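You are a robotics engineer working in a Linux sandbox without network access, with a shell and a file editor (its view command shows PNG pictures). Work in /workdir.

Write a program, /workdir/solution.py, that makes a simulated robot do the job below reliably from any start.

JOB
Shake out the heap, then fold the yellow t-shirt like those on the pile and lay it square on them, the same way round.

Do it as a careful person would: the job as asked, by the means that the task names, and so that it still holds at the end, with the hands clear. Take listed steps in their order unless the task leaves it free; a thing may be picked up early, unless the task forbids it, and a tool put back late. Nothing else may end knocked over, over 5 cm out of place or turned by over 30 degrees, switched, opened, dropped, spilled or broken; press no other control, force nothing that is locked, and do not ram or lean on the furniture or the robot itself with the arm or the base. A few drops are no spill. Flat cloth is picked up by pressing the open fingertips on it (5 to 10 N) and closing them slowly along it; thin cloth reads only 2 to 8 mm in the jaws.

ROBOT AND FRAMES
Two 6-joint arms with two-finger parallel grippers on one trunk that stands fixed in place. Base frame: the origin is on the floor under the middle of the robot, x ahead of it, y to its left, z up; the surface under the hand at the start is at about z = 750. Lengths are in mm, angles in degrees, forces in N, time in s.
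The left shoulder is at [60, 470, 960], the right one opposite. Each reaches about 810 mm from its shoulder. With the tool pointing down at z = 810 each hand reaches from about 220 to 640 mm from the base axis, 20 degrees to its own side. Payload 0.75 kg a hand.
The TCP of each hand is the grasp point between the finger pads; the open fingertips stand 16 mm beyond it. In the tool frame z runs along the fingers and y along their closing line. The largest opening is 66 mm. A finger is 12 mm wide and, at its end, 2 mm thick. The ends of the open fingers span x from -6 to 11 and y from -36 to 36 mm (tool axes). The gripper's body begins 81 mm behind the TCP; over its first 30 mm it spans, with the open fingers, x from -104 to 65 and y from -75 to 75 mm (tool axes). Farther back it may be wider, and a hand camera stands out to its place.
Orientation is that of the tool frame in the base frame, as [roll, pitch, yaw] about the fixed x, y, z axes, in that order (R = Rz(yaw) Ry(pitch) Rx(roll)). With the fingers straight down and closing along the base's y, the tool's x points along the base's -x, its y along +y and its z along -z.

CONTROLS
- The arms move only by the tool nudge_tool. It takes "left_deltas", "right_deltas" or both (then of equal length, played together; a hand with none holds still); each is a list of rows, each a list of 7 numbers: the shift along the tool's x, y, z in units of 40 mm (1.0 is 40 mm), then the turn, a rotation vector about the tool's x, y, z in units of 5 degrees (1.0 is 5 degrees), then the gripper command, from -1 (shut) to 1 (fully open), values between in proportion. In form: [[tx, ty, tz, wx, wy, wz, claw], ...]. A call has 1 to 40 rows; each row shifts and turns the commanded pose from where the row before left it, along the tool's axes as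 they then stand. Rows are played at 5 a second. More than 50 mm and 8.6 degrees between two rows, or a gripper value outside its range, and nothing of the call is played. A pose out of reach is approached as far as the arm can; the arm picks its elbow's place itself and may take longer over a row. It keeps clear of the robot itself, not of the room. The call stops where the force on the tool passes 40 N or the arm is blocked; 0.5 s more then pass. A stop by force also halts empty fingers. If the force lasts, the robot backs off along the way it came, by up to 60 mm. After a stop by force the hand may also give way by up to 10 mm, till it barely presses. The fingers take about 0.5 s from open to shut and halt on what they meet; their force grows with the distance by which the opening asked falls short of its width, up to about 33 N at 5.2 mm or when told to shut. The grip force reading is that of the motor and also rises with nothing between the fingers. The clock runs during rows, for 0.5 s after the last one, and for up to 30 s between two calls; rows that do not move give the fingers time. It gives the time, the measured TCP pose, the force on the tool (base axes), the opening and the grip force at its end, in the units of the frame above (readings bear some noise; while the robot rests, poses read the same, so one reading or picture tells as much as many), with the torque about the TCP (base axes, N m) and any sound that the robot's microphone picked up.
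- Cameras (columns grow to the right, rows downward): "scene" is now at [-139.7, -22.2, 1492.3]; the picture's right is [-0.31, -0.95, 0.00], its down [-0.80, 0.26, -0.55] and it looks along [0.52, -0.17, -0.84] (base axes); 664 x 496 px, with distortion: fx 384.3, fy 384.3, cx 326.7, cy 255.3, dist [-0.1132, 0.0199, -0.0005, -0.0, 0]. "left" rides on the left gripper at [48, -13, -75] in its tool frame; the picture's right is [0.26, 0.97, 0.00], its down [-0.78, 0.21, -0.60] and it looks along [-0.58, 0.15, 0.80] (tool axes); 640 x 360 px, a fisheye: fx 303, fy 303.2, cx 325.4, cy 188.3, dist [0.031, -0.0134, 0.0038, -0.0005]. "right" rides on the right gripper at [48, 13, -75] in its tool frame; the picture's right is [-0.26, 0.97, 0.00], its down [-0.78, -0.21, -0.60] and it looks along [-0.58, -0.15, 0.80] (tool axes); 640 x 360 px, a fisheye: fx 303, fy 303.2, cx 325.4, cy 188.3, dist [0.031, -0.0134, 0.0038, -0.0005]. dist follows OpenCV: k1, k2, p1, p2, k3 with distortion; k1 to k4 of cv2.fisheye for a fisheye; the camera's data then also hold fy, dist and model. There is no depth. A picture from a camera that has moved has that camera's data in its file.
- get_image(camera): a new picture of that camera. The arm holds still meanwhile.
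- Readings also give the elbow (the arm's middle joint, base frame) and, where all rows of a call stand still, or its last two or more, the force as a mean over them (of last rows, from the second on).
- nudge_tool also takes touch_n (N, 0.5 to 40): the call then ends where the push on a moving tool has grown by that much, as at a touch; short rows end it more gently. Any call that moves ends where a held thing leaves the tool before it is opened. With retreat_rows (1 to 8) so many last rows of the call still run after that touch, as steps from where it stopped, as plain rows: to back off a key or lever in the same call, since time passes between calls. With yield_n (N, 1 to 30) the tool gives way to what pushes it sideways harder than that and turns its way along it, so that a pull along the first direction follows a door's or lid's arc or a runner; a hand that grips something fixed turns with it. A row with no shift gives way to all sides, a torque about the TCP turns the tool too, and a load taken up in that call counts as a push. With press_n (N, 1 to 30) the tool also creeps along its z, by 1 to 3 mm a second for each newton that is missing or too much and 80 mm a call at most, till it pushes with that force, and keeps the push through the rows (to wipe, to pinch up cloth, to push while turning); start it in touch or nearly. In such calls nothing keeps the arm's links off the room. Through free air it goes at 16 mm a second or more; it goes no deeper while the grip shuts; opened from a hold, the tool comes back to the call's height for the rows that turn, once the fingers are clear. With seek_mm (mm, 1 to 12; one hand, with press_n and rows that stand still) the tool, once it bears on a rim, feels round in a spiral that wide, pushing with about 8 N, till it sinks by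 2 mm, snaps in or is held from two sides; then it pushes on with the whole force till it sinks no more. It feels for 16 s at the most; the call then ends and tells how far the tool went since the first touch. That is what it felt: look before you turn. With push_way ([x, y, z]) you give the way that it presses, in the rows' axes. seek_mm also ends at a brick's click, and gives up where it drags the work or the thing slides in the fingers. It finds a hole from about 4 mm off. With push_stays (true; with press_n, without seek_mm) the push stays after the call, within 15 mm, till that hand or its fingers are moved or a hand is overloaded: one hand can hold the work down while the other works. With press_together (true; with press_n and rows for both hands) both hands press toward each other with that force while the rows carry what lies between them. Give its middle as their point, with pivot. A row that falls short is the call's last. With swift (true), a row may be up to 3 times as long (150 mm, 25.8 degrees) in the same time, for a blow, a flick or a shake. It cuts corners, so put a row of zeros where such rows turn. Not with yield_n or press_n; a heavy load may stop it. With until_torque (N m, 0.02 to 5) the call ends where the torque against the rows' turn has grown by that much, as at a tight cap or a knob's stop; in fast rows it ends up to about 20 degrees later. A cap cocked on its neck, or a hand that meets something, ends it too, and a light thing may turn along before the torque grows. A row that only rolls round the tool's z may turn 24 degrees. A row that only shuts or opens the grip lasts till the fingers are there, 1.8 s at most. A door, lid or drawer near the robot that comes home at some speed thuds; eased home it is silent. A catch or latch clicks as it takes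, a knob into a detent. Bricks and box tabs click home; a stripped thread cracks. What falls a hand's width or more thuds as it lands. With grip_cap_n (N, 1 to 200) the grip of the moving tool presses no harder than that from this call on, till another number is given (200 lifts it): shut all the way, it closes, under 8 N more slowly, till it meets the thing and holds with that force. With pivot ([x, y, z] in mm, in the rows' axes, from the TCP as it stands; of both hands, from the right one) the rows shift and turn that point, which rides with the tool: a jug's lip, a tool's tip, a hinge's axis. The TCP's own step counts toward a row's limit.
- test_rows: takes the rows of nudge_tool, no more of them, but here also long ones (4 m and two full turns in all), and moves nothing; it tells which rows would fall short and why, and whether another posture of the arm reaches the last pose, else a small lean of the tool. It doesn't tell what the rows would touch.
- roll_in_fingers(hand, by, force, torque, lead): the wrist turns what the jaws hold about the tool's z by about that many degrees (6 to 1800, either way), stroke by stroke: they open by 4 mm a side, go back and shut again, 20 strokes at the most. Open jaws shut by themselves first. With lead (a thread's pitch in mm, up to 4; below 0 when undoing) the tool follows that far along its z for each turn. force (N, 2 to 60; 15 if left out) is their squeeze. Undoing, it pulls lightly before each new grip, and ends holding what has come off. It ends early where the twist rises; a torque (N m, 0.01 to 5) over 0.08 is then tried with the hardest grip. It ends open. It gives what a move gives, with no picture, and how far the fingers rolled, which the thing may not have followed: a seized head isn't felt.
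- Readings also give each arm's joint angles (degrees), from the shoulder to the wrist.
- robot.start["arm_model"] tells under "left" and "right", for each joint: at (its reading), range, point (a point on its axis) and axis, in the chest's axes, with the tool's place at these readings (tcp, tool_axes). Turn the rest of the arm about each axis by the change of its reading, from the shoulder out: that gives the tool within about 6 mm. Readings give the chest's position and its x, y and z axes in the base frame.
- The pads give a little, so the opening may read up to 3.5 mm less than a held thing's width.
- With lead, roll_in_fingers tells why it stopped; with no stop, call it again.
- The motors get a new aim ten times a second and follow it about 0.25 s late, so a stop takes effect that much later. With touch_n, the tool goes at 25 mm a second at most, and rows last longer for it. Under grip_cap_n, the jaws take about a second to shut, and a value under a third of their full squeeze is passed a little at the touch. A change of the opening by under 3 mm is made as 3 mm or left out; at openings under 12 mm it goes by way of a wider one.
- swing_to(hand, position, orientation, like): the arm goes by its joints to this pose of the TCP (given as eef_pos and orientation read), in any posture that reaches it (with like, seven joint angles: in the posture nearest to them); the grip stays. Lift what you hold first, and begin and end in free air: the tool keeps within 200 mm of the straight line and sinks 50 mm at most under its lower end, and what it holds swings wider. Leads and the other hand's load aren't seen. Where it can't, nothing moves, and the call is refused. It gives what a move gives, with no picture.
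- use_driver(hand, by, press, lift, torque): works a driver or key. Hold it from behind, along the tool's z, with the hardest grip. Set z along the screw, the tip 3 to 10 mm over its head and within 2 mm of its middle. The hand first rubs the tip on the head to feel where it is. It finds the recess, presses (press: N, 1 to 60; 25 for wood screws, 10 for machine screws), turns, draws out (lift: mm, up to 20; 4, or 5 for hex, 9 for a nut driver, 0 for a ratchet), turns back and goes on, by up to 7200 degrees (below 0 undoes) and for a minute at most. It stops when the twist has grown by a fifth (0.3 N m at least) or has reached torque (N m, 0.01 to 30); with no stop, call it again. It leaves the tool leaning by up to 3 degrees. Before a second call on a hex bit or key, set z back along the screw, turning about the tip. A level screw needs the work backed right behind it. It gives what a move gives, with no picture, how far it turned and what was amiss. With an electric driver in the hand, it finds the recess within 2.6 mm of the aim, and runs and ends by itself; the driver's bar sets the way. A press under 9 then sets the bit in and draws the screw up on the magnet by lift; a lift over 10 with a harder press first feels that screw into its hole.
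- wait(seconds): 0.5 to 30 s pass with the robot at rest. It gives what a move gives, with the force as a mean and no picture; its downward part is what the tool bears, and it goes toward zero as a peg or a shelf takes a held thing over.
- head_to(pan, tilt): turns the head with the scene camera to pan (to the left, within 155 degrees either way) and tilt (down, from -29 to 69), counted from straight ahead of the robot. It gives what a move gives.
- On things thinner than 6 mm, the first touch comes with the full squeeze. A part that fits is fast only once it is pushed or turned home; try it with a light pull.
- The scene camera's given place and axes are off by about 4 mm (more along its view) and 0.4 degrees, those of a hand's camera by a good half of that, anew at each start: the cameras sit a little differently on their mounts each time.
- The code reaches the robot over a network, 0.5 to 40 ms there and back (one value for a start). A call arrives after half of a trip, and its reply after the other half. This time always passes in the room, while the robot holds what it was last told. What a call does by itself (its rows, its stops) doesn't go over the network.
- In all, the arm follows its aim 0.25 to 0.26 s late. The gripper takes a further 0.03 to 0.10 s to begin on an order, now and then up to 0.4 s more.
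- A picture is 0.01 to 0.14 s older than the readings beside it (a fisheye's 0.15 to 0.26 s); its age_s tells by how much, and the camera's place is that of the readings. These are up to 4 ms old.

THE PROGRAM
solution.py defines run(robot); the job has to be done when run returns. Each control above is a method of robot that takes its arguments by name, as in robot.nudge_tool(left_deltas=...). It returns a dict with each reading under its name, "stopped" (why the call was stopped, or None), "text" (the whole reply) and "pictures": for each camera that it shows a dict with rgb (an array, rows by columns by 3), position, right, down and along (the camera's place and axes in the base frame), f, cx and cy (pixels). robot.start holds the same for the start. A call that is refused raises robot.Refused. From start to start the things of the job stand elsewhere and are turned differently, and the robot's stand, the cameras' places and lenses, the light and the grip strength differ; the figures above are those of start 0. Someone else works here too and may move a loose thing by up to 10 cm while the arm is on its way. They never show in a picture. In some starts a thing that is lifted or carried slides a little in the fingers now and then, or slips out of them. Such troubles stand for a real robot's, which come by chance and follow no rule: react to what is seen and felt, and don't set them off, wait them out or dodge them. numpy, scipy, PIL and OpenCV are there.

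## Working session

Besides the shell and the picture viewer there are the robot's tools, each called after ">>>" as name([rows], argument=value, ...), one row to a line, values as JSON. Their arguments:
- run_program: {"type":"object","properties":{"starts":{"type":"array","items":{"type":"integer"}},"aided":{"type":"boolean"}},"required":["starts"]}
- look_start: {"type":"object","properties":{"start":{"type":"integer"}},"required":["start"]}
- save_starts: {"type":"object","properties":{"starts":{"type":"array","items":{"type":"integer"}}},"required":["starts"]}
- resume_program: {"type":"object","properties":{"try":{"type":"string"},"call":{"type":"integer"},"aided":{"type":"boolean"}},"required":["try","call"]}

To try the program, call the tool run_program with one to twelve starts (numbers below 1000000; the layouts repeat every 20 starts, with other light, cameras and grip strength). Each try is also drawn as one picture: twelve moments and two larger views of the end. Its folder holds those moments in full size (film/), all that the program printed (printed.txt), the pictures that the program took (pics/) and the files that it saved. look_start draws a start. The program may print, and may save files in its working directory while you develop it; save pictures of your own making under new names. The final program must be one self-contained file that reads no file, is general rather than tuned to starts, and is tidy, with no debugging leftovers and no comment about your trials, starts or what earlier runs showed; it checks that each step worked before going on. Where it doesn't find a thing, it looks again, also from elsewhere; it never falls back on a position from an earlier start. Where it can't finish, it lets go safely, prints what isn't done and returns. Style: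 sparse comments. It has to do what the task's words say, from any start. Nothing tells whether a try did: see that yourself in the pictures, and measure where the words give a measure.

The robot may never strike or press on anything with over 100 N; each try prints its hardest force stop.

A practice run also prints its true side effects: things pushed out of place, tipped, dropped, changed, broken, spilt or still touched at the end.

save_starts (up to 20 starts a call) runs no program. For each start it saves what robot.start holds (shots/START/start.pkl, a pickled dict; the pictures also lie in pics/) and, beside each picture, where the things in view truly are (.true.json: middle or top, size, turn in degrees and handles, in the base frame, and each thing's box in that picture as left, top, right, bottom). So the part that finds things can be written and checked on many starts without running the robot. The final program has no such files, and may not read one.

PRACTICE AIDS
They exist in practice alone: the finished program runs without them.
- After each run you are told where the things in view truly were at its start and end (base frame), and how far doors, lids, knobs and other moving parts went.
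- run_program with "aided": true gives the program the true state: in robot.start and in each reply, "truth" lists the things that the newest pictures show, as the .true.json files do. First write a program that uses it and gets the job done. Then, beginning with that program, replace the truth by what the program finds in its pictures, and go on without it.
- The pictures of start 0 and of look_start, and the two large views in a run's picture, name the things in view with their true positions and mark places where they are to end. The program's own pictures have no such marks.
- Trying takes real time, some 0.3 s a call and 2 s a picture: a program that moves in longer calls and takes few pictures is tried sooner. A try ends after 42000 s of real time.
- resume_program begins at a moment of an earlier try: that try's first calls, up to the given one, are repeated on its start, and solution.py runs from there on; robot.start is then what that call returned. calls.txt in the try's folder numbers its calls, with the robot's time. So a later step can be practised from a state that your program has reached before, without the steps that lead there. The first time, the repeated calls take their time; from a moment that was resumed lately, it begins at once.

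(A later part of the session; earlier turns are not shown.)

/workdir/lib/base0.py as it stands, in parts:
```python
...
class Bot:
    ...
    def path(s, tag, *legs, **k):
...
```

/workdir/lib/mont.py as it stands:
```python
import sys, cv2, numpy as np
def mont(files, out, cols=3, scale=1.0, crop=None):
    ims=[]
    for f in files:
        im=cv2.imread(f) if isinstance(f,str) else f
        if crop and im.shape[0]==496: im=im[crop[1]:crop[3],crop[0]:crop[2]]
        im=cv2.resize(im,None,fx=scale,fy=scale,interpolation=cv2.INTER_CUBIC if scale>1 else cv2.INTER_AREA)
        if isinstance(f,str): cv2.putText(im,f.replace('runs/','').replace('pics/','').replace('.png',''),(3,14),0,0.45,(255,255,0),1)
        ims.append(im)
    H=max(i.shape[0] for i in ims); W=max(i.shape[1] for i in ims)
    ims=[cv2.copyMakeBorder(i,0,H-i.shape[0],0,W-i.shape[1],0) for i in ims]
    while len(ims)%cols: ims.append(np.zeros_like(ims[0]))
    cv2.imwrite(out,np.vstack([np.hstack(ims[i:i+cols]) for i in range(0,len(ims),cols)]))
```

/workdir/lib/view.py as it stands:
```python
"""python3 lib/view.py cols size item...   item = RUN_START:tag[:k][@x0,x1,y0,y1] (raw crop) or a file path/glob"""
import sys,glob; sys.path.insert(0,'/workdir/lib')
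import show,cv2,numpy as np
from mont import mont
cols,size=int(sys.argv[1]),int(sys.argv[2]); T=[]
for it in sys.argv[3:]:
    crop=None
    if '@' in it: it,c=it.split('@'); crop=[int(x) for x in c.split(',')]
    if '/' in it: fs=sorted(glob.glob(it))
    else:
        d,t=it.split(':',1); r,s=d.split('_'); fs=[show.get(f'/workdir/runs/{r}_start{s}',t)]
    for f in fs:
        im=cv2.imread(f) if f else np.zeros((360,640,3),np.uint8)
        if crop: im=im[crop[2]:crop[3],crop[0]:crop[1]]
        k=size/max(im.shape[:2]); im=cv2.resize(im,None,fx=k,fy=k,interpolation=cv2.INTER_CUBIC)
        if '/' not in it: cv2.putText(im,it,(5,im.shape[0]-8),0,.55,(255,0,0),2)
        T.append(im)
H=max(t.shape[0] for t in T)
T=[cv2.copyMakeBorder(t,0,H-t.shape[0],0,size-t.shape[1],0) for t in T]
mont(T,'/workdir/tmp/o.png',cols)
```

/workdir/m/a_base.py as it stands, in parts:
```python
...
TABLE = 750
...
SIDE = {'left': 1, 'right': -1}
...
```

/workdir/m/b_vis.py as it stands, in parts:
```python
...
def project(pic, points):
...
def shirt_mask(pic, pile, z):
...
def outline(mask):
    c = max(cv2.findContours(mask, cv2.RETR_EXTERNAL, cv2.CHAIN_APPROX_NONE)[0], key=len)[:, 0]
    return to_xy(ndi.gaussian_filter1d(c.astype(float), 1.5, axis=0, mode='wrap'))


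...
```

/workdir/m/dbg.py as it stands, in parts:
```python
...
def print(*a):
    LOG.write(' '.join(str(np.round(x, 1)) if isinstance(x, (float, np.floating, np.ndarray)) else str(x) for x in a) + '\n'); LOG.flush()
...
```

```bash
cd /workdir; cat runs/012_start3/log.txt | cut -c1-200 | head -150; ls runs/012_start3/pics | head -50
```

```text
#1 swing_to park dt 1 06:07 clock 70.7 stop None
    l [285, 499, 1025] lag [5, 4, -8] F [-6, 0, -4] w 45.9 q [0, 88, -18]
#2 swing_to park dt 1 06:07 clock 71.4 stop None
    r [286, -500, 1024] lag [7, -2, 3] F [-6, -1, -5] w 45.9 q [0, 88, -18]
#3 nudge_tool park dt 1 06:07 clock 72.1 stop None
    l [286, 500, 1025] lag [-4, 0, -5] F [-5, 0, -2] w 45.9 q [0, 88, -18]
    r [286, -500, 1024] lag [-4, 0, -6] F [-4, 0, -4] w 45.9 q [0, 88, -18]
#4 get_image look.s dt 2 06:07 clock None stop None
    T [[640, 2, 769], [636, -33, 767], [343, -88, 769], [344, 46, 774]] [223.0, -19.0, 752.0] 0.5 789.0
#5 get_image look<fold_half.s dt 1 06:07 clock None stop None
    T [[640, 2, 769], [636, -33, 767], [343, -88, 769], [344, 46, 774]] [223.0, -19.0, 752.0] 0.5 789.0
#6 nudge_tool pinch<fold_half dt 5 06:07 clock 75.6 stop None
    l [610, 78, 793] lag [-3, 5, -7] F [-2, 2, 4] w 42.9 q [0, 30, 0]
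    r [615, -95, 794] lag [-3, -2, -8] F [1, 0, 3] w 42.9 q [0, 39, 0]
#7 get_image pinch<fold_half.l dt 8 06:07 clock None stop None
   align left [18. -0.] 1.0
#8 get_image pinch<fold_half.r dt 3 06:07 clock None stop None
   align right [22. 12.] 1.0
#9 nudge_tool pinch<fold_half dt 12 06:07 clock 76.8 stop None
    l [627, 52, 755] lag [5, 0, 13] F [-8, 7, 14] w 42.9 q [-1, 29, 2]
    r [627, -87, 757] lag [7, 2, 15] F [-8, -6, 15] w 42.9 q [0, 33, 1]
#10 nudge_tool pinch<fold_half dt 29 06:08 clock 78.6 stop None
    l [624, 45, 755] lag [2, -7, 9] F [-4, 1, 11] w 5.5 q [-1, 29, 2]
    r [624, -79, 758] lag [5, 10, 12] F [4, 3, 10] w 2.2 q [-1, 33, 1]
#11 nudge_tool fold_half dt 22 06:08 clock 80.1 stop None
    l [616, 51, 868] lag [-6, 3, -37] F [1, -1, -5] w 2.6 q [-1, 49, 2]
    r [613, -88, 872] lag [-6, -3, -33] F [0, 1, -4] w 2.2 q [-1, 54, 1]
#12 get_image look<fold_half.s dt 1 06:08 clock None stop None
    T [[652, 2, 870], [644, -37, 871], [384, -87, 769], [386, 48, 774]] [262.0, -20.0, 752.0] 0.4 888.0
strip [651.1 -10.6] 0.8 top -396.2 du -318.2
#13 nudge_tool fold_half dt 38 06:09 clock 83.1 stop None
    l [307, 46, 781] lag [4, 3, -4] F [2, -1, 4] w 2.6 q [46, 24, -76]
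    r [301, -95, 782] lag [-1, -5, -3] F [1, 0, 3] w 2.2 q [54, 25, -90]
#14 get_image look<fold_half.s dt 2 06:09 clock None stop None
    T [[308, -14, 790], [286, -41, 796], [375, -90, 763], [368, 50, 766]] [260.0, -21.0, 752.0] 0.2 800.0
length 216.9
#15 nudge_tool fold_half dt 29 06:10 clock 85.1 stop None
    l [266, 59, 851] lag [-6, 6, -18] F [1, -2, -5] w 23.7 q [32, 31, -58]
    r [262, -106, 854] lag [-8, -6, -15] F [-1, 0, -5] w 24.1 q [37, 32, -69]
#16 nudge_tool park<fold_half dt 5 06:10 clock 86.4 stop None
    l [293, 500, 1020] lag [3, 0, -10] F [-5, 0, -3] w 46.2 q [0, 86, -18]
    r [281, -497, 1020] lag [-9, 3, -10] F [-4, -1, -3] w 46.2 q [0, 87, -18]
#17 get_image look.s dt 1 06:10 clock None stop None
    T [[265, -9, 757], [265, -38, 754], [376, -89, 763], [370, 50, 768]] [260.0, -21.0, 752.0] 0.2 794.0
#18 get_image look<slide_board.s dt 1 06:10 clock None stop None
    T [[265, -9, 757], [265, -38, 754], [376, -89, 763], [370, 50, 768]] [260.0, -21.0, 752.0] 0.2 794.0
board [ 419. -434.   29.] goal [ 360. -270.   12.]
#19 nudge_tool stroke<slide_board dt 6 06:10 clock 90.1 stop None
    r [457, -588, 750] lag [-1, -2, 5] F [-4, 1, 20] w 65.9 q [10, 60, 34]
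#20 nudge_tool stroke<slide_board dt 12 06:10 clock 94.0 stop None
    r [353, -412, 750] lag [7, -5, 4] F [4, -5, 23] w 65.9 q [27, 33, 58]
#21 nudge_tool stroke<slide_board dt 4 06:10 clock 95.7 stop None
    r [346, -444, 925] lag [-7, 2, -5] F [1, 1, -4] w 65.9 q [14, 70, 69]
#22 nudge_tool park<slide_board dt 2 06:10 clock 97.0 stop None
    l [294, 503, 1023] lag [4, 3, -7] F [-3, 0, -1] w 46.2 q [0, 87, -18]
    r [288, -498, 1022] lag [-2, 2, -8] F [-1, 1, -5] w 45.9 q [0, 88, -17]
#23 get_image look<slide_board.s dt 1 06:10 clock None stop None
    T [[265, -9, 757], [265, -38, 754], [376, -89, 763], [370, 50, 768]] [260.0, -21.0, 752.0] 0.2 794.0
board [ 373. -281.    7.] goal [ 360. -270.   12.]
#24 nudge_tool stroke<slide_board dt 6 06:10 clock 100.6 stop None
    r [519, -181, 751] lag [-5, 1, 6] F [-1, -1, 18] w 65.9 q [7, 90, 22]
#25 nudge_tool stroke<slide_board dt 3 06:10 clock 101.9 stop None
    r [500, -185, 751] lag [21, -11, 5] F [23, 7, 8] w 65.9 q [5, 79, 20]
#26 nudge_tool stroke<slide_board dt 5 06:10 clock 103.8 stop None
    r [511, -170, 901] lag [-6, -4, -29] F [-1, -2, -4] w 65.9 q [0, 100, 23]
#27 nudge_tool park<slide_board dt 3 06:10 clock 105.3 stop None
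    l [295, 503, 1023] lag [5, 3, -7] F [-2, 0, 0] w 46.2 q [0, 87, -18]
    r [287, -503, 1025] lag [-3, -3, -5] F [3, -1, 3] w 45.9 q [0, 87, -18]
#28 get_image look<slide_board.s dt 1 06:10 clock None stop None
    T [[265, -9, 757], [265, -38, 754], [376, -89, 763], [370, 50, 768]] [260.0, -21.0, 752.0] 0.2 794.0
board [ 370. -281.    7.] goal [ 360. -270.   12.]
#29 nudge_tool stroke<slide_board dt 6 06:10 clock 109.3 stop None
    r [467, -426, 751] lag [-1, -4, 6] F [-8, -2, 26] w 64.0 q [19, 46, -112]
#30 nudge_tool stroke<slide_board dt 2 06:11 clock 110.7 stop None
    r [468, -426, 751] lag [3, -45, 5] F [-7, -21, 27] w 65.9 q [18, 45, -109]
#31 nudge_tool stroke<slide_board dt 3 06:11 clock 112.4 stop None
    r [467, -416, 910] lag [-4, 4, -20] F [1, 1, -4] w 65.9 q [14, 73, -104]
#32 nudge_tool park<slide_board dt 3 06:11 clock 113.8 stop None
    l [295, 503, 1023] lag [5, 3, -7] F [0, 0, 0] w 46.2 q [0, 87, -18]
    r [291, -499, 1024] lag [1, 1, -6] F [6, 0, 2] w 45.9 q [0, 87, -18]
#33 get_image look<slide_board.s dt 1 06:11 clock None stop None
    T [[265, -9, 757], [265, -38, 754], [376, -89, 763], [370, 50, 768]] [260.0, -21.0, 752.0] 0.2 794.0
board [ 370. -281.    7.] goal [ 360. -270.   12.]
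#34 nudge_tool stroke<slide_board dt 6 06:11 clock 117.8 stop None
    r [467, -424, 751] lag [-1, -2, 6] F [-5, -2, 20] w 63.6 q [19, 46, -112]
#35 nudge_tool stroke<slide_board dt 2 06:11 clock 119.1 stop None
    r [470, -424, 751] lag [5, -42, 5] F [-10, -17, 19] w 64.0 q [18, 45, -108]
#36 nudge_tool stroke<slide_board dt 3 06:11 clock 120.8 stop None
    r [463, -417, 913] lag [-8, 3, -17] F [0, 1, -5] w 65.9 q [14, 74, -104]
#37 nudge_tool park<slide_board dt 2 06:11 clock 122.1 stop None
    l [295, 503, 1023] lag [5, 3, -7] F [0, -1, -1] w 46.2 q [0, 87, -18]
    r [289, -494, 1028] lag [-1, 6, -2] F [4, 0, 3] w 45.9 q [0, 88, -17]
#38 get_image look<slide_board.s dt 1 06:11 clock None stop None
    T [[265, -9, 757], [265, -38, 754], [376, -89, 763], [370, 50, 768]] [260.0, -21.0, 752.0] 0.2 794.0
board [ 370. -281.    7.] goal [ 360. -270.   12.]
#39 nudge_tool stroke<slide_board dt 6 06:11 clock 126.1 stop None
    r [466, -424, 751] lag [-1, -2, 6] F [-8, -2, 22] w 63.6 q [19, 46, -112]
#40 nudge_tool stroke<slide_board dt 3 06:11 clock 127.4 stop None
    r [468, -422, 751] lag [3, -41, 5] F [-18, -16, 25] w 62.5 q [18, 46, -108]
#41 nudge_tool stroke<slide_board dt 3 06:11 clock 129.2 stop None
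    r [467, -416, 913] lag [-4, 4, -17] F [0, 0, -3] w 65.9 q [14, 74, -104]
#42 nudge_tool park<slide_board dt 3 06:11 clock 130.5 stop None
    l [295, 503, 1023] lag [5, 3, -7] F [0, 0, 1] w 46.2 q [0, 87, -18]
    r [292, -498, 1025] lag [2, 2, -5] F [5, 0, 2] w 46.2 q [0, 87, -18]
#43 get_image look<turn_over.s dt 1 06:11 clock None stop None
    T [[265, -9, 757], [265, -38, 754], [376, -89, 763], [370, 50, 768]] [260.0, -21.0, 752.0] 0.2 794.0
packet [366.7 -15.3] 2.1 end 108.3 hw [np.float64(85.1048655493057), np.float64(84.87533900787129)] top [np.float64(-113.82719725632371), np.float64(-104.60814100524914)]
#44 nudge_tool pinch<turn_over dt 5 06:11 clock 133.7 stop None
    l [274, 73, 808] lag [0, 3, -1] F [1, -1, 4] w 55.1 q [43, 33, -69]
    r [290, -110, 807] lag [-1, -4, -3] F [2, 1, 4] w 55.1 q [44, 37, -79]
#45 get_image pinch<turn_over.l dt 3 06:11 clock None stop None
   align left [  2. -10.] 0.9
#46 get_image pinch<turn_over.r dt 2 06:11 clock None stop None
   align right [-4. 24.] 1.0
#47 nudge_tool pinch<turn_over dt 11 06:11 clock 135.1 stop stopped in row 3 (left hand): the force on the tool passed its limit at 48 N (the readings are from after the stop); the commanded pose is n
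    TEXT stops so far: 1, the hardest at 48 N
    TEXT stopped in row 3 (left hand): the force on the tool passed its limit at 48 N (the readings are from after the stop); the commanded pose is now the measured one
    l [264, 62, 757] lag [-4, 8, 11] F [-2, 2, 5] w 54.4 q [53, 28, -78]
    r [286, -108, 758] lag [-2, -3, 12] F [-3, -3, 4] w 54.8 q [54, 32, -92]
055_scene.json
055_scene.png
056_scene.json
056_scene.png
058_left.json
058_left.png
059_right.json
059_right.png
064_scene.json
064_scene.png
066_scene.json
066_scene.png
069_scene.json
069_scene.png
070_scene.json
070_scene.png
076_scene.json
076_scene.png
082_scene.json
082_scene.png
088_scene.json
088_scene.png
094_scene.json
094_scene.png
100_scene.json
100_scene.png
102_left.json
102_left.png
103_right.json
103_right.png
```

View /workdir/runs/012_start3/film.png

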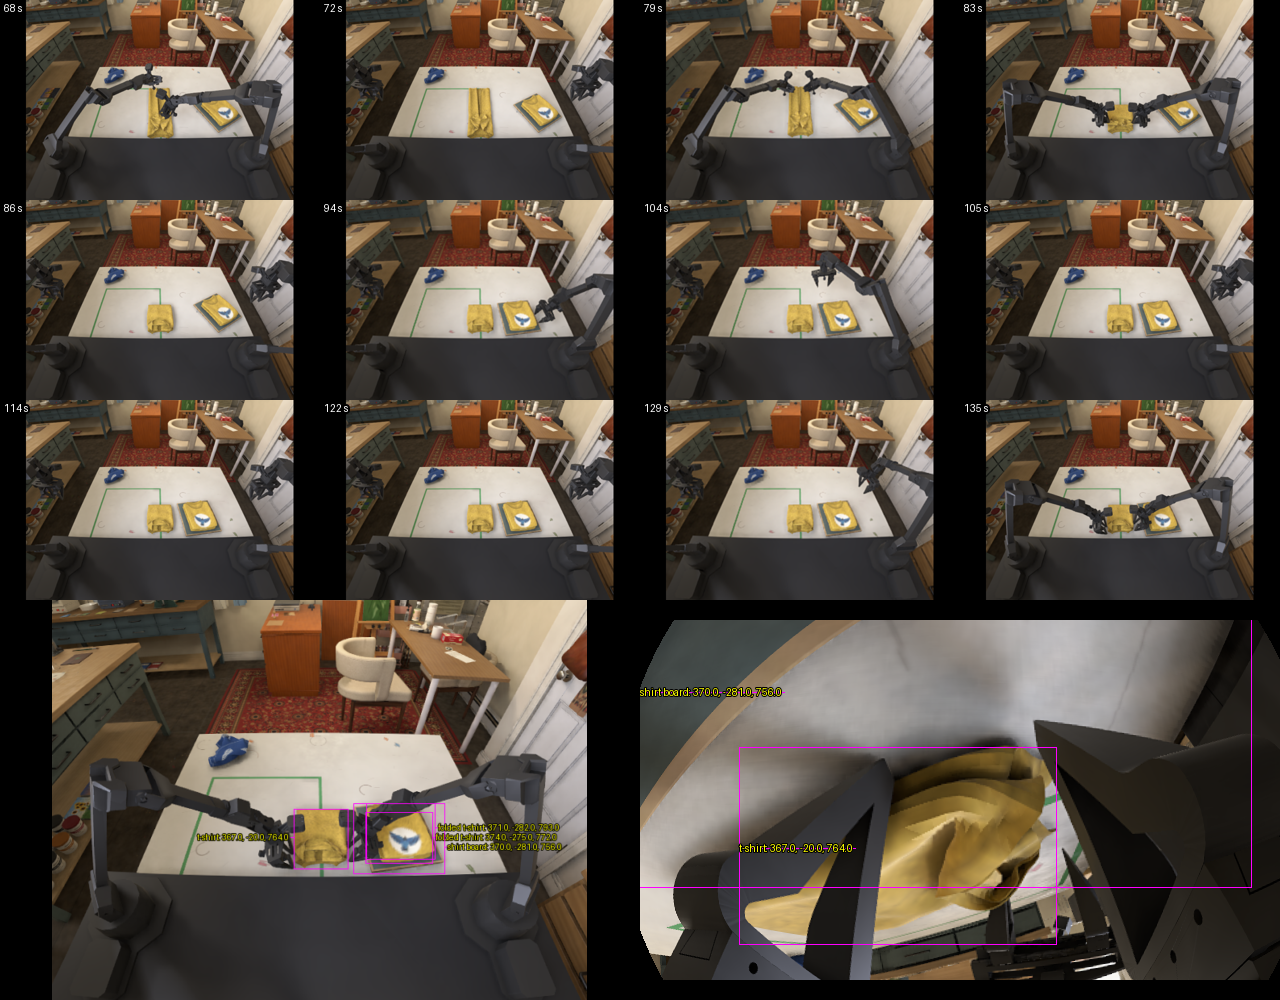

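```bash
cd /workdir; ls runs/012_start3/film; python3 lib/view.py 3 620 runs/012_start3/pics/064_scene.png@250,410,130,250 runs/012_start3/pics/066_scene.png@230,430,230,380 'runs/012_start3/film/*1[12]*@230,430,230,380' 008_3:held:0@230,430,170,350 008_19:held:0@230,430,170,350 008_19:held:1@230,430,170,350 2>&1 | tail -3; grep -l press runs/*/log.txt runs/*/printed.txt | head
```

```text
00_68s.png
01_72s.png
02_79s.png
03_83s.png
04_86s.png
05_94s.png
06_104s.png
07_105s.png
08_114s.png
09_122s.png
10_129s.png
11_135s.png
runs/004_start0/printed.txt
runs/004_start5/printed.txt
runs/004_start9/printed.txt
```

View /workdir/tmp/o.png

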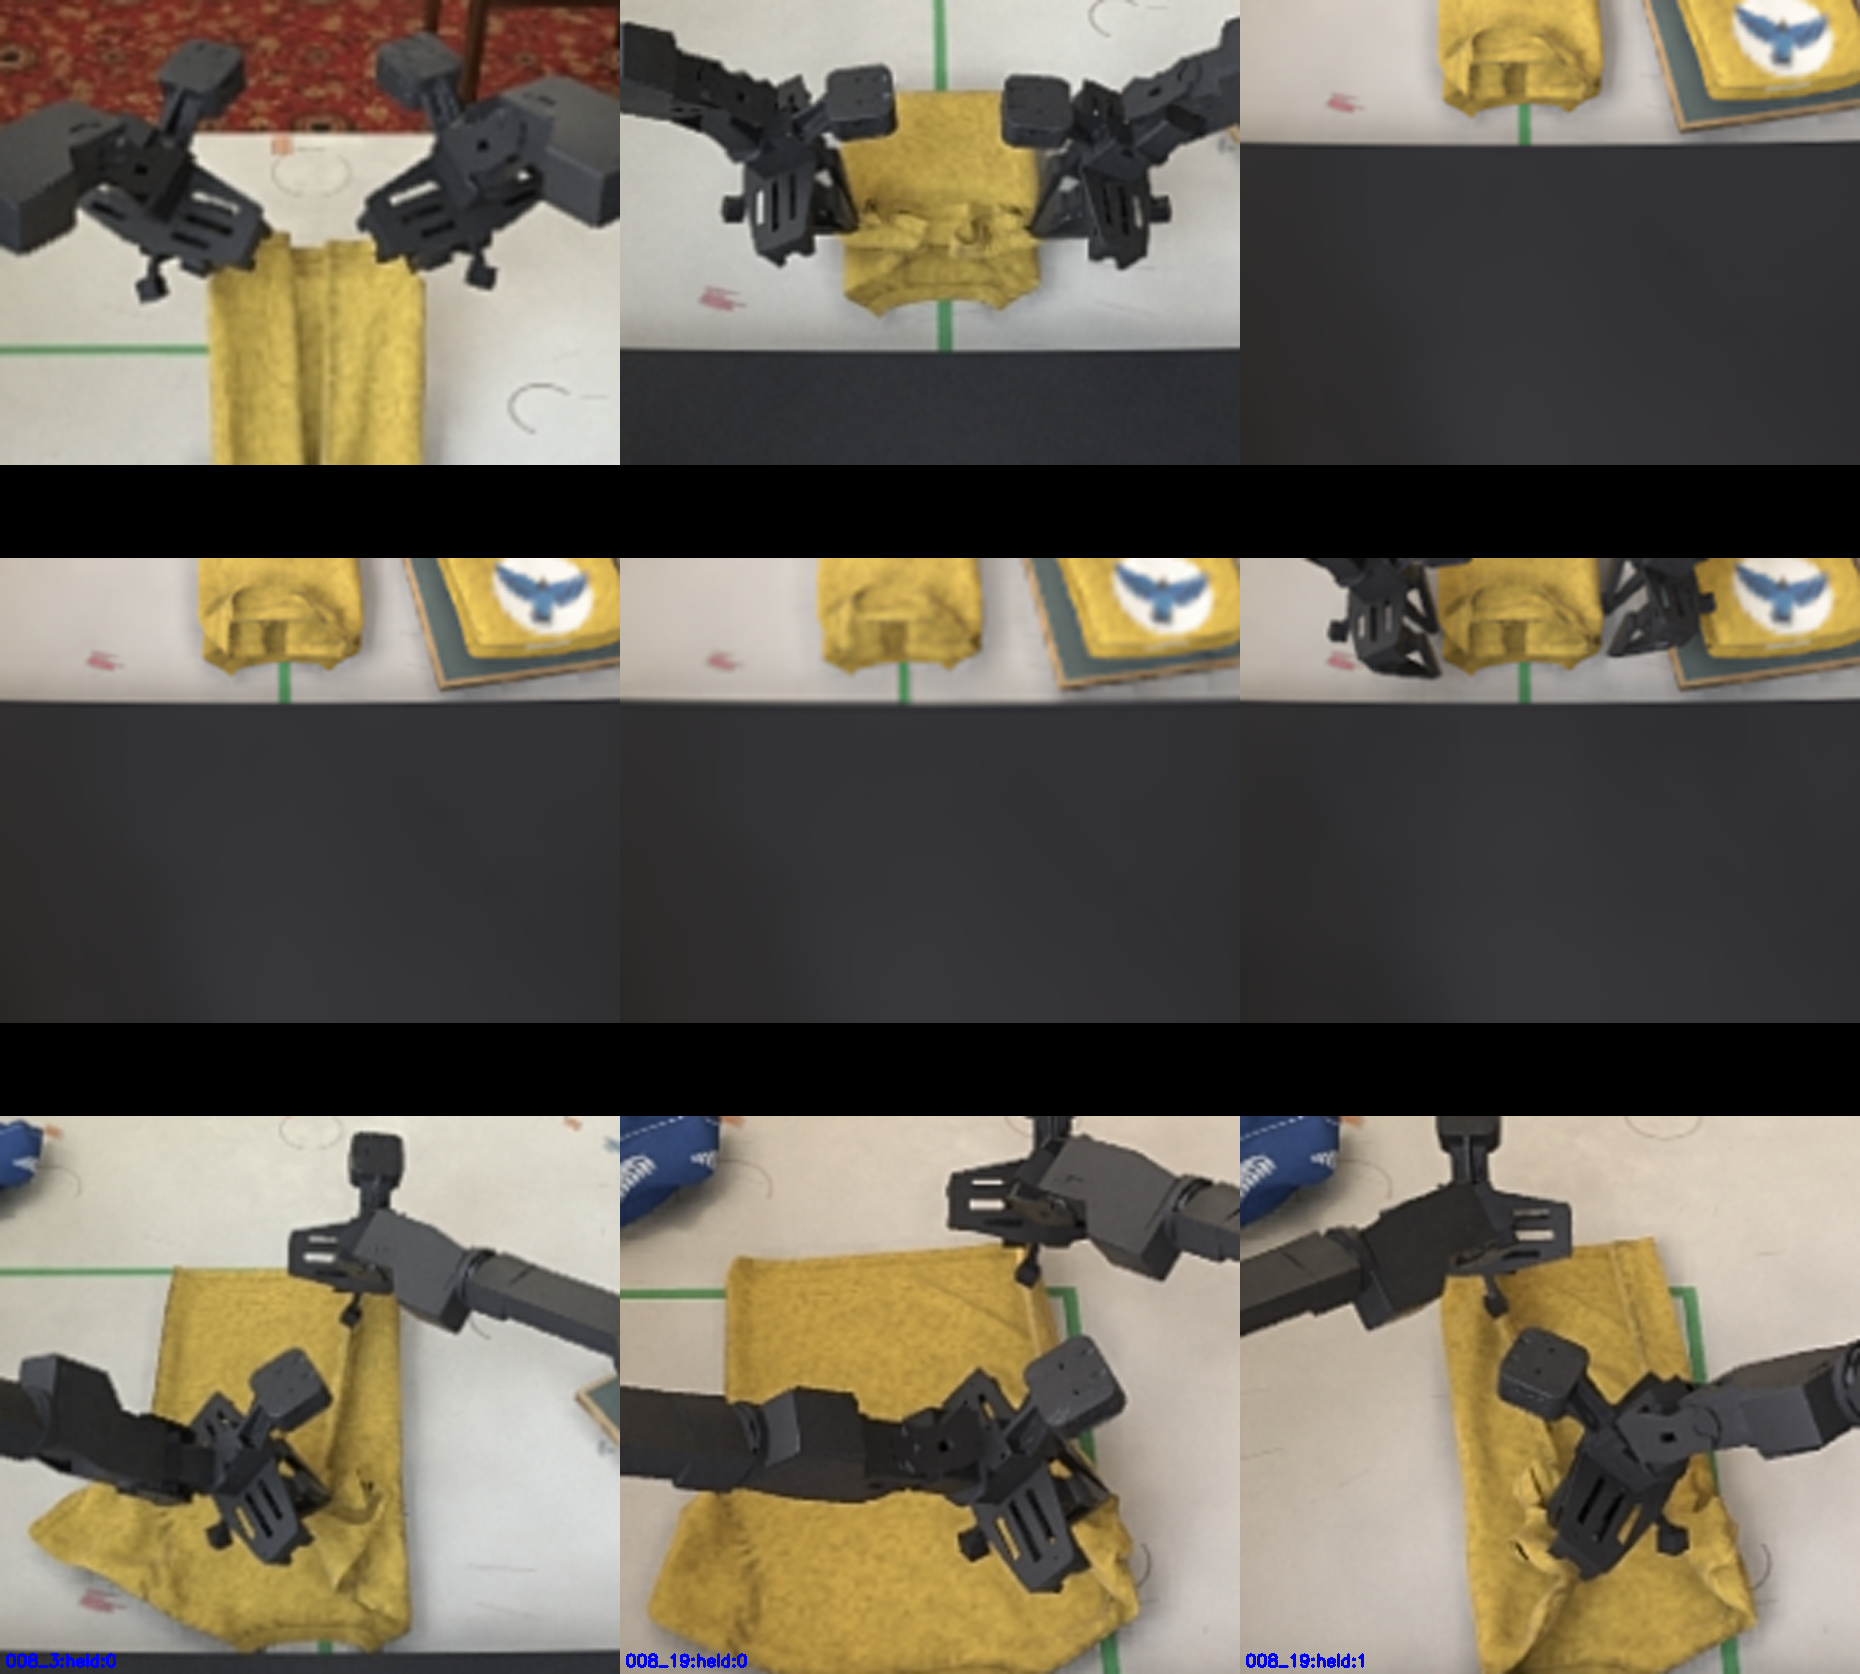

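```bash
cd /workdir; cat lib/cam.py | head -20; cat > m/t_reg.py <<'E'
import sys,glob,json,time; sys.path.insert(0,'/workdir/lib')
exec(open('/workdir/m/a_base.py').read()); exec(open('/workdir/m/b_vis.py').read())
import cam
from scipy.optimize import least_squares
exec(open('/workdir/m/reg.py').read())
def load(f):
    p=cam.load(f)
    return {k:(np.array(v) if isinstance(v,list) else v) for k,v in p.items()}
def tip_of(pic,h):
    s=SIDE[h]; Cm=np.array([[.26*s,.97,0],[-.78,.21*s,-.6],[-.58,.15*s,.8]])
    R=np.array([pic['right'],pic['down'],pic['along']]).T@np.linalg.inv(Cm.T)
    return pic['position']-R@np.array([48,-13*s,-75-16])
if __name__=='__main__':
    T=[]
    for run,pile in (('009_start3',0),('011_start3',0),('012_start3',0),('010_start15',0)):
        fs=sorted(glob.glob(f'/workdir/runs/{run}/pics/*.png')); k=0
        for f in fs:
            if '/000' in f: continue
            if 'scene' in f: sc=f; continue
            k+=1
            if k>4: break
            h='left' if 'left' in f else 'right'; S=load(sc); W=load(f)
            pl=np.array([420,-435,30.]) if k<3 else np.array([365,-275,8.])
            if '15' in run[4:]: pl=np.array([485,-301,30.])
            th=14 if k<3 else 24
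            m=shirt_mask(S,pl,750+th/2); tip=tip_of(W,h); t=time.time()
            x,q,dbg=register(W,S,m,tip,th,True)
            print(run,h,tip.round(),x.round(1),round(q,2),round(time.time()-t,2))
            T.append(dbg)
    from mont import mont
    mont([t[:,:,::-1] for t in T],'/workdir/tmp/o.png',3)
E
cat > m/reg.py <<'E'
def register(pic, scene, mask, tip, thick, debug=False):
    C = outline(mask)[::3]
    t = np.roll(C, -2, 0) - np.roll(C, 2, 0)
    N = np.stack([t[:, 1], -t[:, 0]], -1) / (np.linalg.norm(t, axis=1, keepdims=True) + 1e-9)
    N *= np.sign(((C - C.mean(0)) * N).sum())
    def height(cam):
        d = C - cam[:2]
        return TABLE + 2 + (thick - 2) * np.clip(.3 + (N * d).sum(1) / np.linalg.norm(d, axis=1), 0, 1)
    eye = np.asarray(scene['position'])
    C = eye[:2] + (C - eye[:2]) * ((eye[2] - height(eye)) / (eye[2] - TABLE - thick / 2))[:, None]
    P = np.column_stack([C, height(np.asarray(pic['position']))])
    im = cv2.GaussianBlur(pic['rgb'], (0, 0), 1).astype(np.float32) + 1e-3
    hue = im[..., 2] / im[..., 0]
    lit = im[..., 0] > 0.35 * np.percentile(im[..., 0], 85)
    cloth = (hue < 0.6) & (im[..., 1] > .66 * im[..., 0]) & (im[..., 0] > 0.2 * np.percentile(im[..., 0], 85))
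    bare = lit & (hue >= 0.6)
    steps = np.arange(-40, 41)
    def seen(x, Q):
        return project(pic, tip + (Q - tip - x[:3]) @ Rot.from_rotvec(np.radians(x[3:])).as_matrix())
    x = np.zeros(6); prior = np.array([8, 8, 6, 3, 3, 3.])
    side = cloth.astype(np.float32) - bare
    for reach in (40, 30, 20, 12, 8, 6):
        uv = seen(x, P); tt = seen(x, P + np.column_stack([-N[:, 1], N[:, 0], 0 * N[:, 0]])) - uv
        nn = np.stack([tt[:, 1], -tt[:, 0]], -1); nn /= np.linalg.norm(nn, axis=1, keepdims=True) + 1e-9
        nn *= np.sign((nn * (seen(x, P + np.column_stack([N, 0 * N[:, 0]])) - uv)).sum(1))[:, None]
        line = (uv[:, None] + np.arange(-reach - 4, reach + 5)[:, None] * nn[:, None]).astype(np.float32)
        prof = cv2.remap(side, line[..., 0], line[..., 1], cv2.INTER_LINEAR)
        edge = ndi.correlate1d(prof, np.array([1, 1, 1, 1, 0, -1, -1, -1, -1]) / 8, axis=1)[:, 4:-4]
        k = np.argmax(edge - 0.2 * abs(np.arange(-reach, reach + 1)) / reach, 1)
        good = edge[np.arange(len(k)), k] > 0.7
        if good.sum() < 15: break
        target = (uv + (k - reach)[:, None] * nn)[good]
        sigma = 303 * 2.5 / np.linalg.norm(P[good] - pic['position'], axis=1) + 0.5
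        def residual(y):
            r = ((seen(y, P[good]) - target) * nn[good]).sum(1) / sigma
            c = max(1, reach / 8)
            return np.r_[0.35 * np.sign(r) * c * np.sqrt(np.log1p((r / c) ** 2)), y / prior]
        x = least_squares(residual, x, max_nfev=8).x
    q = good.mean()
    if debug:
        v = pic['rgb'].copy()
        for a, b, g in zip(seen(0 * x, P), seen(x, P), good):
            cv2.circle(v, tuple(map(int, a)), 1, (0, 0, 255), -1); cv2.circle(v, tuple(map(int, b)), 1, (255, 0, 0) if g else (255, 0, 255), -1)
        return x, q, v
    return x, q
E
python3 m/t_reg.py
```

```text
import numpy as np, cv2, json
def load(png):
    p=json.load(open(png[:-4]+'.json'))
    p={k:(np.array(v,float) if isinstance(v,list) else v) for k,v in p.items()}
    p['rgb']=cv2.imread(png)[:,:,::-1].copy()
    return p
def project(p,P):
    P=np.asarray(P,float); d=P-p['position']
    x,y,z=d@p['right'],d@p['down'],d@p['along']
    k=np.asarray(p.get('dist',np.zeros(5)),float)
    if p.get('model')=='fisheye':
        r=np.hypot(x,y)+1e-9; t=np.arctan2(r,z)
        s=t*(1+k[0]*t**2+k[1]*t**4+k[2]*t**6+k[3]*t**8)/r
        u,v=x*s,y*s
    else:
        z=np.maximum(z,1e-3); x,y=x/z,y/z; r2=x*x+y*y
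        s=1+k[0]*r2+k[1]*r2**2+k[4]*r2**3
        u=x*s+2*k[2]*x*y+k[3]*(r2+2*x*x); v=y*s+k[2]*(r2+2*y*y)+2*k[3]*x*y
    return np.stack([p['f']*u+p['cx'],p.get('fy',p['f'])*v+p['cy']],-1)
def ortho(p,z=750,xr=(100,1000),yr=(-750,750),res=2.0):
009_start3 left [643.  57. 801.] [ 5.  -3.5  7.3 -4.   1.2  1.3] 0.21 0.03
009_start3 right [644. -82. 797.] [ 6.5  6.5  9.1  3.8  0.5 -0.1] 0.22 0.03
011_start3 left [615.  70. 805.] [ 6.9 -3.1  9.1 -4.4  0.6  1.4] 0.24 0.03
011_start3 right [618. -94. 806.] [ 6.9  5.8  9.2  4.   0.2 -0.6] 0.26 0.03
011_start3 left [275.  71. 816.] [ 3.4  5.2  3.7 -3.2 -0.5  4.1] 0.72 0.03
011_start3 right [ 282. -106.  818.] [ 3.7 -1.5  3.   2.5 -1.2 -1.2] 0.39 0.03
012_start3 left [612.  78. 793.] [ 5.7  2.5  7.7 -4.3  0.9  1.2] 0.27 0.03
012_start3 right [616. -96. 794.] [ 8.1  6.4 10.2  4.   0.2 -0.9] 0.26 0.03
012_start3 left [276.  73. 808.] [ 4.6  4.1  3.4 -3.2  0.7  4. ] 0.67 0.03
012_start3 right [ 291. -111.  806.] [ 5.   7.9  7.4  2.6 -1.4 -0.7] 0.45 0.03
010_start15 left [643. 136. 797.] [-5.9  3.4 -1.8  0.2  1.5 -1. ] 0.28 0.03
010_start15 right [647. -22. 794.] [-4.3  0.6 -0.3  1.8  1.   0.4] 0.22 0.03
```

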